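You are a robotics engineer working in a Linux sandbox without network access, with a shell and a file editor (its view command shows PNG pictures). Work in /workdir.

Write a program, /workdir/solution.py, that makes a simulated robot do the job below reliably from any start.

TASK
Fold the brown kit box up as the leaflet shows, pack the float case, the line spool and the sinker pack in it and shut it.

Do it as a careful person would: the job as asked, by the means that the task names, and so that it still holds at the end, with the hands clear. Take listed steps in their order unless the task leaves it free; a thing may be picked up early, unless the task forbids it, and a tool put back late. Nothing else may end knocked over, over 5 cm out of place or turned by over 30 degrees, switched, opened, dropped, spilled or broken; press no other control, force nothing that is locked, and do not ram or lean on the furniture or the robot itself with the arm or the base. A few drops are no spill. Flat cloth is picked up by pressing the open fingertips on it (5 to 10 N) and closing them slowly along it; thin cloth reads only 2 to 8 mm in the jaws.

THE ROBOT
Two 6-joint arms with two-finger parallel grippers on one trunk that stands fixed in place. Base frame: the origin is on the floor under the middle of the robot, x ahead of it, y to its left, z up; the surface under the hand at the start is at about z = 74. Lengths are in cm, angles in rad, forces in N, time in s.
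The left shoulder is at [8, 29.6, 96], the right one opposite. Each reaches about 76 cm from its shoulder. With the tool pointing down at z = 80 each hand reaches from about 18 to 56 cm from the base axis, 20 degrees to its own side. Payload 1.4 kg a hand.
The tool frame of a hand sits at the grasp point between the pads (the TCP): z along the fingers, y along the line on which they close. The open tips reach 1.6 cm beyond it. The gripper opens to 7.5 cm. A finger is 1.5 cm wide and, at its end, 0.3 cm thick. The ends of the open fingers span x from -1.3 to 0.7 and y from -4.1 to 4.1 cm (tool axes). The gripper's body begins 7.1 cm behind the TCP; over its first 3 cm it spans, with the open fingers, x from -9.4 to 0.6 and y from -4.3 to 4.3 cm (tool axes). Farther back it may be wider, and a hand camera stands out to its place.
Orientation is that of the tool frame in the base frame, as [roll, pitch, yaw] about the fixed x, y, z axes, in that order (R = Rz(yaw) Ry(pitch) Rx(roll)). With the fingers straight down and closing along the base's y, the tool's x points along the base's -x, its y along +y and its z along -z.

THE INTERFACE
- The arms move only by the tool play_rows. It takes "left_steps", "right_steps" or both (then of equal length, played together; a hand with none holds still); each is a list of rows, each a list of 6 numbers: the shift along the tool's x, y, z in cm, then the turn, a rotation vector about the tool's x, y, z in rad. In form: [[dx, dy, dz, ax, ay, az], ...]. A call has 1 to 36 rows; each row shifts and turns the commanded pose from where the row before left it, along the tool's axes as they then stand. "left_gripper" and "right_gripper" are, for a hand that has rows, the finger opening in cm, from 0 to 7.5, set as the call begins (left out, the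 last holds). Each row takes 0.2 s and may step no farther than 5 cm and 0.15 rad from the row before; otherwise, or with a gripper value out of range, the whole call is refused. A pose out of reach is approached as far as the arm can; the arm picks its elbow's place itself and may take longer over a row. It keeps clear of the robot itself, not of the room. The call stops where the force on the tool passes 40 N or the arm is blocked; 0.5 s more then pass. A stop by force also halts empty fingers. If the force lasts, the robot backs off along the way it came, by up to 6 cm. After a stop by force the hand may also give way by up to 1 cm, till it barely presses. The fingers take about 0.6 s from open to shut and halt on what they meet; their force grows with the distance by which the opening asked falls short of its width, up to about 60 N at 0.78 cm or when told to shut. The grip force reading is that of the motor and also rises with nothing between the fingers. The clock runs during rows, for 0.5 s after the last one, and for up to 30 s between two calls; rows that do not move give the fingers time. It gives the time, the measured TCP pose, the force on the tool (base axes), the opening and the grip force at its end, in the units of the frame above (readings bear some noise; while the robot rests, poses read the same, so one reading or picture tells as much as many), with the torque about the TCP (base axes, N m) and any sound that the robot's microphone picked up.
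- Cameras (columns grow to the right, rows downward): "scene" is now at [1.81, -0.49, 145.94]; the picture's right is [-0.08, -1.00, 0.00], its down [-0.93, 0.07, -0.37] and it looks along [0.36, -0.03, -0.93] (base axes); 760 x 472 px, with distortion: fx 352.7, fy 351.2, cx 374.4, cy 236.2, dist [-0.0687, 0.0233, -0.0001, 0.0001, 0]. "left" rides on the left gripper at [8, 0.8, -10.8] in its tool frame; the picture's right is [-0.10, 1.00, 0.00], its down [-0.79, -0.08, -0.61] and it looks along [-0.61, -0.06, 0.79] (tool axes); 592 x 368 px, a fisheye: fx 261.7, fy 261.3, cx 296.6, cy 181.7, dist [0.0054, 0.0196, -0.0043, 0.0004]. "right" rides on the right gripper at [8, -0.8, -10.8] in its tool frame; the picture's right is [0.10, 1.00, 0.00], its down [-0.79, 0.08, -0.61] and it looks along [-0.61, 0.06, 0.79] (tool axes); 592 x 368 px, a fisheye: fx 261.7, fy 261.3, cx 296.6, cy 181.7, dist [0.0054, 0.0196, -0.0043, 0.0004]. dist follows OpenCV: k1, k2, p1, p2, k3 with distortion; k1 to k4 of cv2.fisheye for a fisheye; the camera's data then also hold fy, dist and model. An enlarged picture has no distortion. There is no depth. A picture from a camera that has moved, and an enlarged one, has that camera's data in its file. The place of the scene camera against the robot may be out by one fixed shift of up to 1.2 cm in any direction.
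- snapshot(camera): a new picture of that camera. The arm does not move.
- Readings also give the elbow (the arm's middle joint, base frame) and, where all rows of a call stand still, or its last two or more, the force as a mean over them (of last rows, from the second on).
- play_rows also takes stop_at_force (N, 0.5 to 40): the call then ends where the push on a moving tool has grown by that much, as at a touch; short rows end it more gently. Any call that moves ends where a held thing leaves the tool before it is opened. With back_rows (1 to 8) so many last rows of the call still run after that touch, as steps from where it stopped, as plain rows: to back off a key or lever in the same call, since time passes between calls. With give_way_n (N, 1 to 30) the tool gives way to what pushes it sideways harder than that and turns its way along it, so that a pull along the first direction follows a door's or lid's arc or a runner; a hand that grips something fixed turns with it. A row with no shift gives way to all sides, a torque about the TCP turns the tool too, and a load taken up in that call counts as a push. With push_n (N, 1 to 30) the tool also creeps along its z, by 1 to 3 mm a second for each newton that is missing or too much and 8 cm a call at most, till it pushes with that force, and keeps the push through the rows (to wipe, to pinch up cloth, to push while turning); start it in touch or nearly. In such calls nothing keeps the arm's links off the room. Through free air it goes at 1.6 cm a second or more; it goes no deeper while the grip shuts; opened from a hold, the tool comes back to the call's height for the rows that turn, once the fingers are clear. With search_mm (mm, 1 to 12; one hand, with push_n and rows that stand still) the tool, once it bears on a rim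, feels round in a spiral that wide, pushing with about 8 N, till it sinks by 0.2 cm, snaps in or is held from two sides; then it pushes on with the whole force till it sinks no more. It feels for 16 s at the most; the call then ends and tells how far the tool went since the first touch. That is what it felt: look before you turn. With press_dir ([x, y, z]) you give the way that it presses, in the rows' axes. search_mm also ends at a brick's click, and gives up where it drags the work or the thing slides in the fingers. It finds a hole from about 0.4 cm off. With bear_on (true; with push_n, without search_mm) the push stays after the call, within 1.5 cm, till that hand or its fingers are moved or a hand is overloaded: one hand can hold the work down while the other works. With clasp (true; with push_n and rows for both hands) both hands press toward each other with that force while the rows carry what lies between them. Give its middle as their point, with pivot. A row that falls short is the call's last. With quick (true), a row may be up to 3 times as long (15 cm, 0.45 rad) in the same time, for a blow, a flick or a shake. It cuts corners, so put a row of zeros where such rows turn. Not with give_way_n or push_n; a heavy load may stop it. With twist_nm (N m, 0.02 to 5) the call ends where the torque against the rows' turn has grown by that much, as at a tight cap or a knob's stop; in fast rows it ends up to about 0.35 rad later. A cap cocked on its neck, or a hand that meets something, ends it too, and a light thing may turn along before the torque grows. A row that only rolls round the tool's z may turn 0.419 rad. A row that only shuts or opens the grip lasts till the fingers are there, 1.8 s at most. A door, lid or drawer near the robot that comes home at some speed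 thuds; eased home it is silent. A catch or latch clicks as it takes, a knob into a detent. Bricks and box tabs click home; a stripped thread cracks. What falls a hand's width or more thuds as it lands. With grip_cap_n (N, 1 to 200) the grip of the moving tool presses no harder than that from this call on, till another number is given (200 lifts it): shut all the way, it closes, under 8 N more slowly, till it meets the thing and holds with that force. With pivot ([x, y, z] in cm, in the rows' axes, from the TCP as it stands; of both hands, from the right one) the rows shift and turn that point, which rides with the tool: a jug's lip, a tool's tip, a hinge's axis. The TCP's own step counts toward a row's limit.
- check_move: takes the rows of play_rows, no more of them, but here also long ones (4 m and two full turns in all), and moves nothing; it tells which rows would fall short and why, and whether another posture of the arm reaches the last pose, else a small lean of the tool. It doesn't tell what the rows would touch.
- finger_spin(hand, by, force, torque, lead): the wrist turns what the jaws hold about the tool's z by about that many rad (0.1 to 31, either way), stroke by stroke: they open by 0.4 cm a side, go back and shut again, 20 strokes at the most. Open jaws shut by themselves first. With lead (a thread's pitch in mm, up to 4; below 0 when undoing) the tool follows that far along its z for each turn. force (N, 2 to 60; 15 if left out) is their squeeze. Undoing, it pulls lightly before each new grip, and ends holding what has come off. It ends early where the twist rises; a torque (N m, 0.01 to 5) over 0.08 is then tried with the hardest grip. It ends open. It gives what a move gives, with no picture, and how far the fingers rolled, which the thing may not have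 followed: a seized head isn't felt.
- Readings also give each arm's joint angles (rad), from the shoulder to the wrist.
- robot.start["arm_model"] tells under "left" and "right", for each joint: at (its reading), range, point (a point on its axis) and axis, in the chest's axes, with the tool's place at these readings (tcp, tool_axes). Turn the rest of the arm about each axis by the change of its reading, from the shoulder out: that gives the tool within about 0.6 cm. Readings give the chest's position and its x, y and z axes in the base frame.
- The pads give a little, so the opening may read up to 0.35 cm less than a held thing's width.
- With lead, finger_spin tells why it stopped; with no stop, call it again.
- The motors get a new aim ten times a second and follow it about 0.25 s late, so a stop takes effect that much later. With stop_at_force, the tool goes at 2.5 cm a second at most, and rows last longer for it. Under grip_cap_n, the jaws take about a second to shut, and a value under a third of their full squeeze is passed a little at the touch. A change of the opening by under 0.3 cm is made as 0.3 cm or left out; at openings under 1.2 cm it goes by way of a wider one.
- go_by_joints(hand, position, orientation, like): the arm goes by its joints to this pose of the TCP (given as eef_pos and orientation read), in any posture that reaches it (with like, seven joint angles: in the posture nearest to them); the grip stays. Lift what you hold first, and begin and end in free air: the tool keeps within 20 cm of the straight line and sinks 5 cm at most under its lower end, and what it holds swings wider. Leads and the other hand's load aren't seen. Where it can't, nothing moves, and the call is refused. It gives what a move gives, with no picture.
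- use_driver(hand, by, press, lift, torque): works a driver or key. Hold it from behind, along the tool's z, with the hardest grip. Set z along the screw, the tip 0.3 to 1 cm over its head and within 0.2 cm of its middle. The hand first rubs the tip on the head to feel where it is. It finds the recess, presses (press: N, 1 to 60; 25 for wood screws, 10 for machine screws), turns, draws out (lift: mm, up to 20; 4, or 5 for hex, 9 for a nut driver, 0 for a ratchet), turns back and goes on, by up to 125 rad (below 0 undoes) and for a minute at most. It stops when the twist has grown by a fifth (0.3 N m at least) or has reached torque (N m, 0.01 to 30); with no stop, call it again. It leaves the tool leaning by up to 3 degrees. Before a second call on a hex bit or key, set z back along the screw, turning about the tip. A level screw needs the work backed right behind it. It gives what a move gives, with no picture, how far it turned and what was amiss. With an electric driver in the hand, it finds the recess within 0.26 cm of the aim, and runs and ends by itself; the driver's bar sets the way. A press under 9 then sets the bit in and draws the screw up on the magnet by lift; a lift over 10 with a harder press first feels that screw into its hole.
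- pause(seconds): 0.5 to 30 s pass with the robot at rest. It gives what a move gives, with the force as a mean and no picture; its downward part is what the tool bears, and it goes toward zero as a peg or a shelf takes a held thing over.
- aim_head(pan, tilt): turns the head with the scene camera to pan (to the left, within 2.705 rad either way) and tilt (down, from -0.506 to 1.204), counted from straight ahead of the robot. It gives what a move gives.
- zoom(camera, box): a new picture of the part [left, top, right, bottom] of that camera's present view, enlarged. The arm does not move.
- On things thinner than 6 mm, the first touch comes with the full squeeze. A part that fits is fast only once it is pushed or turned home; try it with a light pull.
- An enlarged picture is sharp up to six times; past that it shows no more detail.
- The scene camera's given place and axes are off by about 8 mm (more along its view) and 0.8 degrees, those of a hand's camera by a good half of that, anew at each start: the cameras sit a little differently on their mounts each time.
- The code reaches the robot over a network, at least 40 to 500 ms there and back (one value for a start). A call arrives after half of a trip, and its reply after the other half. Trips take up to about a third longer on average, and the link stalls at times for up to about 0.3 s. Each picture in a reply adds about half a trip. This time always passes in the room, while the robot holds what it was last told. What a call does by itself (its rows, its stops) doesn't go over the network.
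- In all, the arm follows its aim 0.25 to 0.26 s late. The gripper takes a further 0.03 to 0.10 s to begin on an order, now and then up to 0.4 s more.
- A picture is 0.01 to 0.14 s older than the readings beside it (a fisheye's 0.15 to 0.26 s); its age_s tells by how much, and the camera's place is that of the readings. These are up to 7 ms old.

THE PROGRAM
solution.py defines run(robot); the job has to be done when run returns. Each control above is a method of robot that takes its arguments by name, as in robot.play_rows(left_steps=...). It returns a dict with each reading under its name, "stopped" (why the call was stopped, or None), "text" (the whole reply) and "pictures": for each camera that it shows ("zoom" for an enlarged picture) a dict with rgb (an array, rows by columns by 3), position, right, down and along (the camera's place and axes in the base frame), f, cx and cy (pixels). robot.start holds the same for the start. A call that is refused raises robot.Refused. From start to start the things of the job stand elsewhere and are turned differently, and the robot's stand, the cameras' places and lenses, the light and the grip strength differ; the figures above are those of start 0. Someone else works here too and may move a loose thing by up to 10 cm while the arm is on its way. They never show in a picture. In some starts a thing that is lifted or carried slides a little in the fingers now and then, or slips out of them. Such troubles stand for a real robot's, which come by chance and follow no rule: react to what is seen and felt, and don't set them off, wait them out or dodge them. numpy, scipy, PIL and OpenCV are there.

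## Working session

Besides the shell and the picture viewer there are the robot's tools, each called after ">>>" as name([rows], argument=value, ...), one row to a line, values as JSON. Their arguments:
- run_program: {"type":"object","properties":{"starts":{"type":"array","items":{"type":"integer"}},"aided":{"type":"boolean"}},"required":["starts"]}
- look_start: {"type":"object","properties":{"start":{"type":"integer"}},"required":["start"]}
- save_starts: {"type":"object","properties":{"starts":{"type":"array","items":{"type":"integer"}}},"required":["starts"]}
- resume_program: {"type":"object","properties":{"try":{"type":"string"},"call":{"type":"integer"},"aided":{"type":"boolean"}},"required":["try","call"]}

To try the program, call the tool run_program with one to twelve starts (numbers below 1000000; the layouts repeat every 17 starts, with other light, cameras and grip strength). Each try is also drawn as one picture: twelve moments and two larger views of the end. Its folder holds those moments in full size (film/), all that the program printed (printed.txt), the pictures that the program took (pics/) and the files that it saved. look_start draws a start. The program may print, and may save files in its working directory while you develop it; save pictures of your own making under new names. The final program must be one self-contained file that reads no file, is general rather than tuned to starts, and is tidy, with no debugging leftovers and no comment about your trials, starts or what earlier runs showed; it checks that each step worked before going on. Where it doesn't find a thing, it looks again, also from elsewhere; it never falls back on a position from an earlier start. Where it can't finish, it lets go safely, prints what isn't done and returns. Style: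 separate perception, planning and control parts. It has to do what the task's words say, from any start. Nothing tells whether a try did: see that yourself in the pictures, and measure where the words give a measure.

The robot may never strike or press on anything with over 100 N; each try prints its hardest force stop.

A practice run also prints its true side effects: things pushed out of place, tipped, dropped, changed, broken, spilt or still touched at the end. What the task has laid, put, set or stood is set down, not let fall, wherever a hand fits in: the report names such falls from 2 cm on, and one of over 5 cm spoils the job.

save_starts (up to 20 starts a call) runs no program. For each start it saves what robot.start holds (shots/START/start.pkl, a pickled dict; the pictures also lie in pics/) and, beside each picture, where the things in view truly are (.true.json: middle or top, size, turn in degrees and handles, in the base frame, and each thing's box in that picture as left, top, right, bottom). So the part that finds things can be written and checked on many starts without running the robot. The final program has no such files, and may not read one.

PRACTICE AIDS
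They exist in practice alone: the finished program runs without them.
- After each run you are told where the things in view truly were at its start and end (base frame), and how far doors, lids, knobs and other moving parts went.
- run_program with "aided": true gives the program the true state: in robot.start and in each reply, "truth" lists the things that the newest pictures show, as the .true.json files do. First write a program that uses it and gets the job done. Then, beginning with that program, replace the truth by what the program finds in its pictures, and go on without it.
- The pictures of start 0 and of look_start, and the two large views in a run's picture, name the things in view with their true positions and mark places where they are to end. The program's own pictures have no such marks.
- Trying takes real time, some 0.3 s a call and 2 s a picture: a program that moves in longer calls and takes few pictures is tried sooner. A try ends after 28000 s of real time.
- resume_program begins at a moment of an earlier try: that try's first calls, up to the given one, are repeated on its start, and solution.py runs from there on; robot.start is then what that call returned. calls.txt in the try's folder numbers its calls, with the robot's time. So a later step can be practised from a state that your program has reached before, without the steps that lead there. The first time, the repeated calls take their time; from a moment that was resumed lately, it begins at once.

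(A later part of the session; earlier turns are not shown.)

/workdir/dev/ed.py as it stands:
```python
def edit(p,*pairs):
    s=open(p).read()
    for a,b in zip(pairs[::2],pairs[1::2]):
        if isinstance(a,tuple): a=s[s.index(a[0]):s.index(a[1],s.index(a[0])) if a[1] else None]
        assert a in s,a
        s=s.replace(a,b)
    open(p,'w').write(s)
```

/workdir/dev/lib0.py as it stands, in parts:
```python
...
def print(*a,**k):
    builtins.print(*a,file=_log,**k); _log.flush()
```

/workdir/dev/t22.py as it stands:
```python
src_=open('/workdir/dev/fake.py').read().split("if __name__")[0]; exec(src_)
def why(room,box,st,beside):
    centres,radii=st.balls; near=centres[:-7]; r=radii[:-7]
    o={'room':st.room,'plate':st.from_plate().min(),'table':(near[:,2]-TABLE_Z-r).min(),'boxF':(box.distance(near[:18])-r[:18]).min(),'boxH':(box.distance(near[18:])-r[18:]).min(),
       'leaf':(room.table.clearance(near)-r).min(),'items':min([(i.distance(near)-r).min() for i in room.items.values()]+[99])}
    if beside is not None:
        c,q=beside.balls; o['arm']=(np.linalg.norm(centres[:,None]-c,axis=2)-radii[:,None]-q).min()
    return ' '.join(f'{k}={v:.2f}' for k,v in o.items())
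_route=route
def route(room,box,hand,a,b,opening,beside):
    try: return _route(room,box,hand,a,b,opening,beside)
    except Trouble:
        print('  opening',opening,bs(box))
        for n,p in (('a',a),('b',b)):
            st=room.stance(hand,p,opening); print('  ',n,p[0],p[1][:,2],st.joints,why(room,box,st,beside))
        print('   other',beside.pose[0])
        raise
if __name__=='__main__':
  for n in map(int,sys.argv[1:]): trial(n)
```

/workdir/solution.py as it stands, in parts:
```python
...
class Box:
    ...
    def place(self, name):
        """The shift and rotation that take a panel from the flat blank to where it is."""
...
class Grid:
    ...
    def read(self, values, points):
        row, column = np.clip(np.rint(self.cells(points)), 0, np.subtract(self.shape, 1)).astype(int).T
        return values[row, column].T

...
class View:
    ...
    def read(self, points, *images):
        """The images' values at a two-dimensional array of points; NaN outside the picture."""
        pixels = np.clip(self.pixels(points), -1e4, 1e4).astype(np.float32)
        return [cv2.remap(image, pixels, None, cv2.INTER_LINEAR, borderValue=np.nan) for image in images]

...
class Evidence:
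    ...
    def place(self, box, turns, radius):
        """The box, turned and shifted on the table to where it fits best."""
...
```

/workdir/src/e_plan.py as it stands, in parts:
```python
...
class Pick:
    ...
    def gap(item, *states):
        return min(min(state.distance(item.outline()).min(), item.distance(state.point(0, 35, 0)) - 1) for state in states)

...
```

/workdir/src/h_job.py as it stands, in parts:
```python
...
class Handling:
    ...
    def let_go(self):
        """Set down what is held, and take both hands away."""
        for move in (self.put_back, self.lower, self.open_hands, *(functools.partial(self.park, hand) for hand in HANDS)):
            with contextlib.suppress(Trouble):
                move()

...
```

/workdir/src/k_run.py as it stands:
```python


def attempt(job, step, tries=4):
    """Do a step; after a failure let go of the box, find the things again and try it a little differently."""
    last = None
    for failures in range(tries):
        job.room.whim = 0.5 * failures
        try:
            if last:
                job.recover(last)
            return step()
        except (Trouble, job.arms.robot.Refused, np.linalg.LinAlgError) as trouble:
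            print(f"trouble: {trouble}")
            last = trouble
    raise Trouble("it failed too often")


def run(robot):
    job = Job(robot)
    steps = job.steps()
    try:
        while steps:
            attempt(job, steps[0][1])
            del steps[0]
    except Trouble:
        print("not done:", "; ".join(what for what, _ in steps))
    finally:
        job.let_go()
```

```bash
cd /workdir && cat src/c_vision.py
```

```text
# ======================================================================================
# The things to pack, and the table
# ======================================================================================

class Item:
    """A thing to pack, lying flat."""

    SIZES = {"float case": (12.5, 4.2, 1.8), "line spool": (5.4, 5.4, 1.7), "sinker pack": (5.8, 4.4, 1.8)}

    def __init__(self, name, x, y, yaw, floor=0.0):
        self.name, self.size, self.yaw = name, vec(*self.SIZES[name]), yaw
        self.centre, self.R = vec(x, y, TABLE_Z + floor + self.size[2] / 2), turn(UP, yaw)

    def outline(self):
        grid = np.array(list(itertools.product(np.linspace(-0.5, 0.5, 5), (-0.5, 0.5), (-0.5, 0.5))))
        return self.centre + (grid * self.size) @ self.R.T

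    def distance(self, points):
        return np.linalg.norm(np.maximum(abs((points - self.centre) @ self.R) - self.size / 2, 0), axis=-1)

    def matches(self, item):
        """Whether two sightings show it at the same place."""
        return np.linalg.norm(self.centre - item.centre) < 2 and (self.name == "line spool" or cosd(self.yaw - item.yaw) > 0.95)


class Grid:
    """Cells on a level plane, in rows along x and columns along y."""

    def __init__(self, low, high, z, density):
        self.low, self.density = vec(*low[:2]), density
        x, y = np.meshgrid(*(np.arange(a, b, 1 / density) for a, b in zip(low[:2], high[:2])), indexing="ij")
        self.points, self.shape = np.stack([x, y, np.full(x.shape, z)], -1), x.shape

    def cells(self, points):
        return (points[..., :2] - self.low) * self.density

    def read(self, values, points):
        row, column = np.clip(np.rint(self.cells(points)), 0, np.subtract(self.shape, 1)).astype(int).T
        return values[row, column].T

    def cover(self, solids, eye):
        """The cells that convex solids, each given by its corners, hide from an eye."""
        mask = np.zeros(self.shape, np.uint8)
        for corners in solids:
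            shadow = eye + (corners - eye) * ((self.points[0, 0, 2] - eye[2]) / np.minimum(corners[:, 2:] - eye[2], -1))
            cv2.fillConvexPoly(mask, cv2.convexHull(np.rint(8 * self.cells(shadow)[:, ::-1]).astype(np.int32)), 1, shift=3)
        return mask > 0

    def depth(self, mask):
        """How far each cell lies inside a mask."""
        return cv2.distanceTransform(mask.astype(np.uint8), cv2.DIST_L2, 5) / self.density


MAP = Grid((10, -80), (100, 80), TABLE_Z, 2)


class Table:
    """The table top: its near edge, the foot of the leaflet at its back, and the lower things that stand there."""

    CLUTTER_HEIGHT = 11

    def __init__(self, top):
        x, y = MAP.points[..., 0], MAP.points[..., 1]
        columns = top.sum(0) > 20 * MAP.density
        near, far = np.where(top, x, np.inf).min(0), np.where(top, x, -np.inf).max(0)
        self.edge, self.back = np.median(near[columns]), np.percentile(far[columns & (abs(y[0] - 5) < 15)], 35)
        self.top = top & (x > self.edge + 1)
        self.inside, self.from_clutter = MAP.depth(top), MAP.depth(top | (x < self.edge + 25) | ~columns)

    def margin(self, points):
        """How far points lie inside the free part of the top."""
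        return MAP.read(self.inside, points)

    def clearance(self, points):
        """How far points are from the things at the back."""
        height = points[:, 2] - TABLE_Z
        return np.minimum(self.back - 1 + np.maximum(height, 0) / 5 - points[:, 0],
                          np.hypot(MAP.read(self.from_clutter, points), np.maximum(height - self.CLUTTER_HEIGHT, 0)))


# ======================================================================================
# Perception: pictures
# ======================================================================================

class View:
    """A picture and its camera.  Colours are measured against the green table's; `hue` is 0 there and 1 on card."""

    def __init__(self, picture, cast=None):
        self.lens, self.eye = picture, np.array(picture["position"], float)
        self.axes = np.array([picture[axis] for axis in ("right", "down", "along")], float).T
        rgb = cv2.GaussianBlur(picture["rgb"].astype(np.float32), (0, 0), 0.7) + 4
        red, green, blue = np.log(rgb).transpose(2, 0, 1)
        table = (2 * green - red - blue > 0.18) & (abs(red - green + 0.2) < 0.19) & (green > np.log(50))
        self.cast = cast = [np.median((part - green)[table]) for part in (red, blue)] if table.mean() > 0.04 else cast or (-0.16, -0.13)
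        self.light, self.hue, self.blue = green, (red - green - cast[0]) / 0.35, (blue - green - cast[1]) / 0.35
        self.hue[(rgb[..., 0] > 250) & (self.hue > 0.3) & (self.blue < 0.1)] = 1
        self.redness = rgb[..., 0] - rgb[..., 1] * np.exp(cast[0])

    def moved(self, shift, R):
        """This view with its camera turned by `R` about the base frame's origin and then shifted."""
        view = copy.copy(self)
        view.eye, view.axes = shift + R @ self.eye, R @ self.axes
        return view

    def pixels(self, points):
        x, y, z = np.moveaxis((points - self.eye) @ self.axes, -1, 0)
        lens, k = self.lens, self.lens.get("dist")
        if lens.get("model") == "fisheye":
            r = np.hypot(x, y) + 1e-12
            t = np.arctan2(r, z)
            scale = t * np.polyval([*k[::-1], 1], np.minimum(t * t, 2.5)) / r
        else:
            scale = 1 / np.maximum(z, 1e-3)
            if k is not None:
                scale = scale * np.polyval([k[4], k[1], k[0], 1], np.minimum((x * x + y * y) * scale ** 2, 2.5))
        return np.stack([lens["cx"] + lens["f"] * x * scale, lens["cy"] + lens.get("fy", lens["f"]) * y * scale], -1)

    def read(self, points, *images):
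        """The images' values at a two-dimensional array of points; NaN outside the picture."""
        pixels = np.clip(self.pixels(points), -1e4, 1e4).astype(np.float32)
        return [cv2.remap(image, pixels, None, cv2.INTER_LINEAR, borderValue=np.nan) for image in images]

    def near(self, points):
        """Which of the points a hand's camera is near enough to."""
        return np.linalg.norm(points - self.eye, axis=-1) < 55

    def glare(self, points):
        """Which of the points are washed out."""
        return self.read(points, self.light)[0] > np.log(250)

    def colours(self, points):
        """Which of the points look like the table, and which like card."""
        light, hue, blue = self.read(points, self.light, self.hue, self.blue)
        lit = light > np.log(30)
        return lit & (abs(hue + 0.1) < 0.38) & (abs(blue) < 0.45), lit & (abs(hue - 1.2) < 0.5) & (abs(blue + 0.6) < 0.7)


def find_top(view, solids=(), others=()):
    """The cells of the map that the table top covers, and that are bare or under one of the solids.

    Where the picture is washed out, the other views are asked."""
    seen = view.colours(MAP.points)[0] | (MAP.depth(~MAP.cover(solids, view.eye)) < 2.5)
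    for second in others:
        seen |= view.glare(MAP.points) & second.colours(MAP.points)[0] & second.near(MAP.points)
    count, labels, sizes, _ = cv2.connectedComponentsWithStats((MAP.depth(seen) > 1.2).astype(np.uint8))
    if count < 2 or sizes[1:, 4].max() < 1000 * MAP.density ** 2:
        raise Trouble("the table is not in view")
    return binary_fill_holes(MAP.depth(labels != 1 + sizes[1:, 4].argmax()) < 1.3)


# ======================================================================================
# Perception: the box, by its outline against the table
# ======================================================================================

def _rims(spacing=0.5):
    """Points along the rims of both faces of each panel: panel's number, point, direction."""
    rows = []
    for i, (*_, outline) in enumerate(PANELS.values()):
        for a, b in zip(outline, np.roll(outline, -1, 0)):
            length = np.linalg.norm(b - a)
            if length > 0.9:
                rows += [(i, *(a + (b - a) * t / length), z, *((b - a) / length), 0)
                         for t in np.linspace(0.3, length - 0.3, int(length / spacing)) for z in (0, CARD)]
    rows = np.array(rows)
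    return rows[:, 0].astype(int), rows[:, 1:4], rows[:, 4:]


def _hangs_on(name, crease):
    return name == crease or name is not None and _hangs_on(PANELS[name][0], crease)


RIM_PANEL, RIM_POINT, RIM_WAY = _rims()
HANGS_ON = np.array([[_hangs_on(name, crease) for crease in CREASES] for name in PANELS])


def hidden(box, eye, targets):
    """Which of the rays from `eye` through `targets` meet the box."""
    met = np.zeros(len(targets), bool)
    for name, (shift, R) in box.placements.items():
        normals, offsets = SOLIDS[name]
        rate = (R @ normals.T).T @ (targets - eye).T + 1e-12
        reach = (offsets - normals @ (R.T @ (eye - shift)))[:, None] / rate
        met |= np.where(rate < 0, reach, 0).max(0) < np.where(rate > 0, reach, np.inf).min(0)
    return met


def silhouette(box, eye):
    """The rim points that stand against the background: their panels, places and outward directions."""
    shifts, turns = (np.array(part)[RIM_PANEL] for part in zip(*box.placements.values()))
    points = shifts + np.einsum("nij,nj->ni", turns, RIM_POINT)
    across = np.cross(np.einsum("nij,nj->ni", turns, RIM_WAY), points - eye)
    across /= np.linalg.norm(across, axis=1)[:, None] + 1e-9
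    one, two = (hidden(box, eye, points + s * 0.04 * across) for s in (1, -1))
    panels, points, across = (part[one != two] for part in (RIM_PANEL, points, across * np.where(one, -1, 1)[:, None]))
    free = ~hidden(box, eye, points + 0.35 * across)
    return panels[free], points[free], across[free]


def find_edges(view, points, across, reach):
    """How far outward of each point card gives way to table in the picture; NaN where it does not."""
    pixel = 0.05 / (np.linalg.norm(view.pixels(points + 0.05 * across) - view.pixels(points), axis=1) + 1e-6)
    step, index = np.maximum(0.6 * pixel, reach / 20), np.arange(-24, 25)
    line = points[:, None] + (step[:, None] * index)[..., None] * across[:, None]
    (table, card), (redness,) = view.colours(line), view.read(line, view.redness)
    drop = np.nan_to_num(redness[:, 2:-6] - redness[:, 6:-2])
    nearness = np.exp(-0.5 * (step[:, None] * index[4:-4] / (reach / 2 + 2 * pixel[:, None])) ** 2)
    score = card[:, :-8] * table[:, 8:] * drop * nearness
    row, best = np.arange(len(points)), score.argmax(1)
    for _ in range(2):
        best = np.clip(best, 1, drop.shape[1] - 2)
        best += (drop[row, best + 1] > drop[row, best]).astype(int) - (drop[row, best - 1] > drop[row, best])
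    best = np.clip(best, 1, drop.shape[1] - 2)
    a, b, c = (drop[row, best + i] for i in (-1, 0, 1))
    found = index[4:-4][best] + np.clip((a - c) / (a - 2 * b + c - 1e-6), -1, 1) / 2
    return np.where(score.max(1) > 2, found * step, np.nan)


def levers(box, panels, points, ways):
    """How far points of panels move along `ways` for a shift and a turn of the box and for a turn of each crease."""
    hinges = np.array([box.on_panel(name, *PANELS[name][1]) for name in CREASES])
    moments = np.cross(points, ways) @ box.hinge_axes().T + ways @ np.cross(hinges, box.hinge_axes()).T
    return np.hstack([ways, np.cross(points - box.origin, ways), HANGS_ON[panels] * moments])


def grip_rows(box, grip, pose):
    """Weighted equations that bring the gripped spot of a panel between the jaws."""
    (p, R), panel = grip.pose(box), list(PANELS).index(grip.panel)
    turning = np.hstack([np.zeros((3, 3)), np.eye(3), HANGS_ON[panel] * box.hinge_axes().T])
    rows = np.vstack([levers(box, [panel] * 3, np.tile(p, (3, 1)), R.T), turning])
    weights = 1 / vec(0.5, 0.2, 0.5, 0.07, 0.07, 0.07)
    return rows * weights[:, None], np.r_[(pose[0] - p) @ R, rotvec(pose[1] @ R.T)] * weights


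def fit_box(views, box, doubt, holds=(), reach=4.0):
    """Fit the box, and the cameras, to the outlines in some pictures.

    `views` are (view, its camera's doubt in cm, and in degrees); `doubt` is that of the box's shift, its turn and its
    creases, in cm and degrees; `holds` are (grip, tool pose).  Returns the box, the views and how many points fit."""
    sigma = np.r_[doubt, np.repeat([view[1:] for view in views], 3)]
    sigma[np.r_[[False] * 3, [True] * (3 + len(CREASES)), np.tile(np.repeat([False, True], 3), len(views))]] *= np.pi / 180
    views, own, total = [view[0] for view in views], len(doubt), np.zeros(len(sigma))
    for reach in np.geomspace(reach, 0.3, 7):
        rows, gaps = [np.zeros((0, len(sigma)))], [[]]
        for i, view in enumerate(views):
            panels, points, across = silhouette(box, view.eye)
            offsets = find_edges(view, points, across, reach) if len(points) else np.zeros(0)
            panels, points, across, offsets = (part[np.isfinite(offsets)] for part in (panels, points, across, offsets))
            block = np.zeros((len(points), len(sigma)))
            block[:, :own] = levers(box, panels, points, across)
            block[:, own + 6 * i:own + 6 * i + 6] = -np.hstack([across, np.cross(points - view.eye, across)])
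            rows, gaps = rows + [block], gaps + [offsets]
        rows, gaps, step = np.vstack(rows), np.concatenate(gaps), 0 * total
        normal, pull = np.diag(sigma ** -2), -total / sigma ** 2
        for grip, pose in holds:
            held, misses = grip_rows(box, grip, pose)
            normal[:own, :own] += held.T @ held
            pull[:own] += held.T @ misses
        for scale in (reach, reach / 2, reach / 4, reach / 4):
            weights = 1 / (1 + ((gaps - rows @ step) / scale) ** 2) / (0.7 * reach) ** 2
            step = np.linalg.solve(normal + (rows.T * weights) @ rows, pull + (rows.T * weights) @ gaps)
        total += step
        box = box.moved(step[:3], rot(step[3:6])).folded(
            {name: box.angles[name] + np.degrees(by) for name, by in zip(CREASES, step[6:own])})
        views = [view.moved(view.eye + by[:3] - rot(by[3:]) @ view.eye, rot(by[3:]))
                 for view, by in zip(views, step[own:].reshape(-1, 6))]
    return box, views, int((abs(gaps - rows @ step) < 0.15).sum())


class Evidence:
    """What a picture tells of the cells of the table top: +1 where it shows card, -1 where it shows the table."""

    def __init__(self, view, top):
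        table, card = view.colours(MAP.points)
        self.eye, self.cells = view.eye, (card & top).astype(np.float32) - table

    def misfit(self, box):
        """The area on which the picture plainly differs from the box."""
        cover = MAP.cover(box.solids(), self.eye)
        wrong = np.where(cover, self.cells < 0, self.cells > 0).astype(np.uint8)
        return cv2.morphologyEx(wrong, cv2.MORPH_OPEN, np.ones((3, 3))).sum() / MAP.density ** 2

    def place(self, box, turns, radius):
        """The box, turned and shifted on the table to where it fits best."""
        pad, options = int(radius * MAP.density), []
        cells = np.pad(self.cells, pad)
        for degrees in turns:
            turned = box.moved(R=turn(UP, degrees))
            scores = correlate(cells, MAP.cover(turned.solids(), self.eye))
            _, score, _, (column, row) = cv2.minMaxLoc(scores)
            options.append((score - abs(degrees) / 2, turned.moved(vec(row - pad, column - pad, 0) / MAP.density)))
        return max(options, key=lambda option: option[0])[1]

    def bend(self, box, doubts):
        """The box with each crease in turn at the angle that fits best."""
        for name, doubt in doubts.items():
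            options = [(self.cells[MAP.cover(box.folded({name: angle}).solids(), self.eye)].sum()
                        - abs(angle - box.angles[name]) * 10 / doubt, angle) for angle in (box.angles[name], *range(0, 111, 10))]
            box = box.folded({name: max(options)[1]})
        return box


def follow_box(views, top, box, doubt, holds, tolerance):
    """Fit the box from where it was believed to be; if that leaves a misfit in the first view, search for it there."""
    evidence, best = Evidence(views[0][0], top), fit_box(views, box, doubt, holds)[0]
    unsure = {name: value for name, value in zip(CREASES, doubt[6:]) if value > 5}
    for _ in range(2):
        if evidence.misfit(best) > tolerance:
            box = evidence.bend(evidence.place(box, range(-42, 43, 6), 14), unsure)
            found = fit_box(views, box, doubt, holds, 2.5)[0]
            if evidence.misfit(found) < 0.65 * evidence.misfit(best):
                best = found
    if evidence.misfit(best) > 4 * tolerance:
        raise Trouble("the box does not look as it should")
    return best


# ======================================================================================
# Perception: the things to pack, by the colours of their tops
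# ======================================================================================

def item_pattern(name, yaw, eye, density):
    """The (lightness, redness, blueness) of an item as a small map, and its mask; `eye` is counted from the middle of its top."""
    length, width, height = Item.SIZES[name]
    half = np.ceil((np.hypot(length, width) / 2 + 0.5) * density) / density
    cells, white = Grid((-half, -half), (half + 0.01, half + 0.01), 0, density).points, (0.95, 0.25, 0.3)

    def seen(depth):
        return ((cells + (cells - eye) * depth / eye[2]) @ turn(UP, yaw))[..., :2]

    def patch(length, width, u=0.0, v=0.0, depth=0.0):
        return (abs(seen(depth) - (u, v)) < (length / 2, width / 2)).all(2)

    if name == "float case":
        parts = [(patch(length, width), (0.2, 0.1, 0.1)), (patch(length - 0.4, width - 0.4, depth=height - 0.2), (-0.5, 0.15, 0.55)),
                 *((patch(3.7, 1.2, -3.4, v, 0.7), (0.9, 0.3, -0.7)) for v in (-0.9, 0.9)), (patch(5.1, 3.7, 3.3), white)]
    elif name == "line spool":
        top, foot = (np.linalg.norm(seen(depth), axis=2) for depth in (0, height))
        parts = [(top < 3.2, (-0.1, 0, 0)), (foot < length / 2, (-0.9, 0.05, -0.4)), (top < length / 2, (-0.5, 0.15, -0.05)),
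                 (top < 2.25, (0.95, 0.3, -0.3))]
    else:
        parts = [(patch(length, width), (-0.9, 1.4, 0.1)), (patch(4.7, 3.2), white)]
    pattern = np.zeros(cells.shape, np.float32)
    for where, colour in parts:
        pattern[where] = colour
    return cv2.GaussianBlur(pattern, (0, 0), 0.15 * density), pattern.any(2).astype(np.float32)


def correlate(image, pattern):
    return cv2.matchTemplate(image.astype(np.float32), pattern.astype(np.float32), cv2.TM_CCORR)


def find_item(view, vacant, name, near, radius, yaws, density=3):
    """How well an item fits the picture (1 at best, 0 for bare table) at its best place round `near`, and the item there.

    `vacant(points)` tells where the item's middle can be."""
    length, _, height = Item.SIZES[name]
    span = radius + length / 2 + 2
    grid = Grid(vec(*near[:2]) - span, vec(*near[:2]) + span, TABLE_Z + height, density)
    light, hue, blue = map(np.nan_to_num, view.read(grid.points, view.light, view.hue, view.blue))
    light, hue, blue = (cv2.GaussianBlur(part, (0, 0), 0.12 * density)
                        for part in (np.maximum(light - 4, -0.7) / 0.35, np.clip(hue / 2, -0.3, 1.5), np.clip(blue, -1, 1)))
    tints, taken, found = np.dstack([hue, blue]), ~vacant(grid.points), []
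    for yaw in [0] if name == "line spool" else yaws:
        pattern, mask = item_pattern(name, yaw, view.eye - grid.points.mean((0, 1)), density)
        shades, tint = (pattern[..., 0] - np.average(pattern[..., 0], weights=mask)) * mask, pattern[..., 1:] * mask[..., None]
        spread = correlate(light ** 2, mask) - correlate(light, mask) ** 2 / mask.sum() + 0.1 * mask.sum()
        by_shade = correlate(light, shades) / np.sqrt(spread * (shades ** 2).sum())
        by_tint = correlate(tints, tint) / np.sqrt(correlate(hue ** 2 + blue ** 2 + 0.005, mask) * (tint ** 2).sum())
        inner = (slice(len(mask) // 2, -(len(mask) // 2)),) * 2
        _, score, _, (column, row) = cv2.minMaxLoc(by_shade * (1 + by_tint) / 2 - taken[inner])
        found.append((score, Item(name, *grid.points[inner][row, column, :2], yaw)))
    return max(found, key=lambda pair: pair[0])


def search_item(view, vacant, name, table):
    """The same for the whole table."""
    return max((find_item(view, vacant, name, ((table.edge + table.back) / 2, y), 25, range(0, 360, 15)) for y in (-42, 0, 42)),
               key=lambda pair: pair[0])
```

```bash
cd /workdir && cat /tmp/final.py | sed -n 1582p && cat dev/ed.py | head -30 && python3 -c "
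import numpy as np; print(np.linalg.LinAlgError.__mro__)"
```

```text
    needed = [box, min(choices, key=lambda place: (sum(gap(item, place) < 1.5 for item in room.items.values()), abs(place.origin[1] - box.origin[1])))]
def edit(p,*pairs):
    s=open(p).read()
    for a,b in zip(pairs[::2],pairs[1::2]):
        if isinstance(a,tuple): a=s[s.index(a[0]):s.index(a[1],s.index(a[0])) if a[1] else None]
        assert a in s,a
        s=s.replace(a,b)
    open(p,'w').write(s)
(<class 'numpy.linalg.LinAlgError'>, <class 'ValueError'>, <class 'Exception'>, <class 'BaseException'>, <class 'object'>)
```

```bash
cd /workdir && python3 - <<'E'
exec(open('dev/ed.py').read())
edit('src/e_plan.py',
'''    needed = [box, min(choices, key=lambda place: (sum(gap(item, place) < 1.5 for item in room.items.values()), abs(place.origin[1] - box.origin[1])))]
''','''    choices.sort(key=lambda place: abs(place.origin[1] - box.origin[1]))
    needed = [box, min(choices, key=lambda place: sum(gap(item, place) < 1.5 for item in room.items.values()))]
''')
edit('src/k_run.py','np.linalg.LinAlgError','ValueError')
edit('src/h_job.py','''            with contextlib.suppress(Trouble):
                move()''','''            with contextlib.suppress(Trouble, self.arms.robot.Refused):
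                move()''')
E
cat src/[a-z]_*.py > solution.py && python3 -m py_compile solution.py && cp -r src old/src_084 && OMP_NUM_THREADS=1 timeout 500 python3 dev/t22.py 3 2>&1 | tail -8 | cut -c1-200; cat src/[a-z]_*.py | cmp - solution.py
```

```text
3 ok cpu 78 robot 574  last(39,3,180)e26 tray(34,-3,187)1.2
```

```bash
cd /workdir && cat src/[a-z]_*.py | cmp - solution.py && echo same && python3 -m py_compile solution.py && ls runs | tail -4 && grep -c "" solution.py && grep -n "truth\|pickle\|open(" solution.py
```

```text
same
083_start115
083_start116
083_start117
083_start118
2608
```

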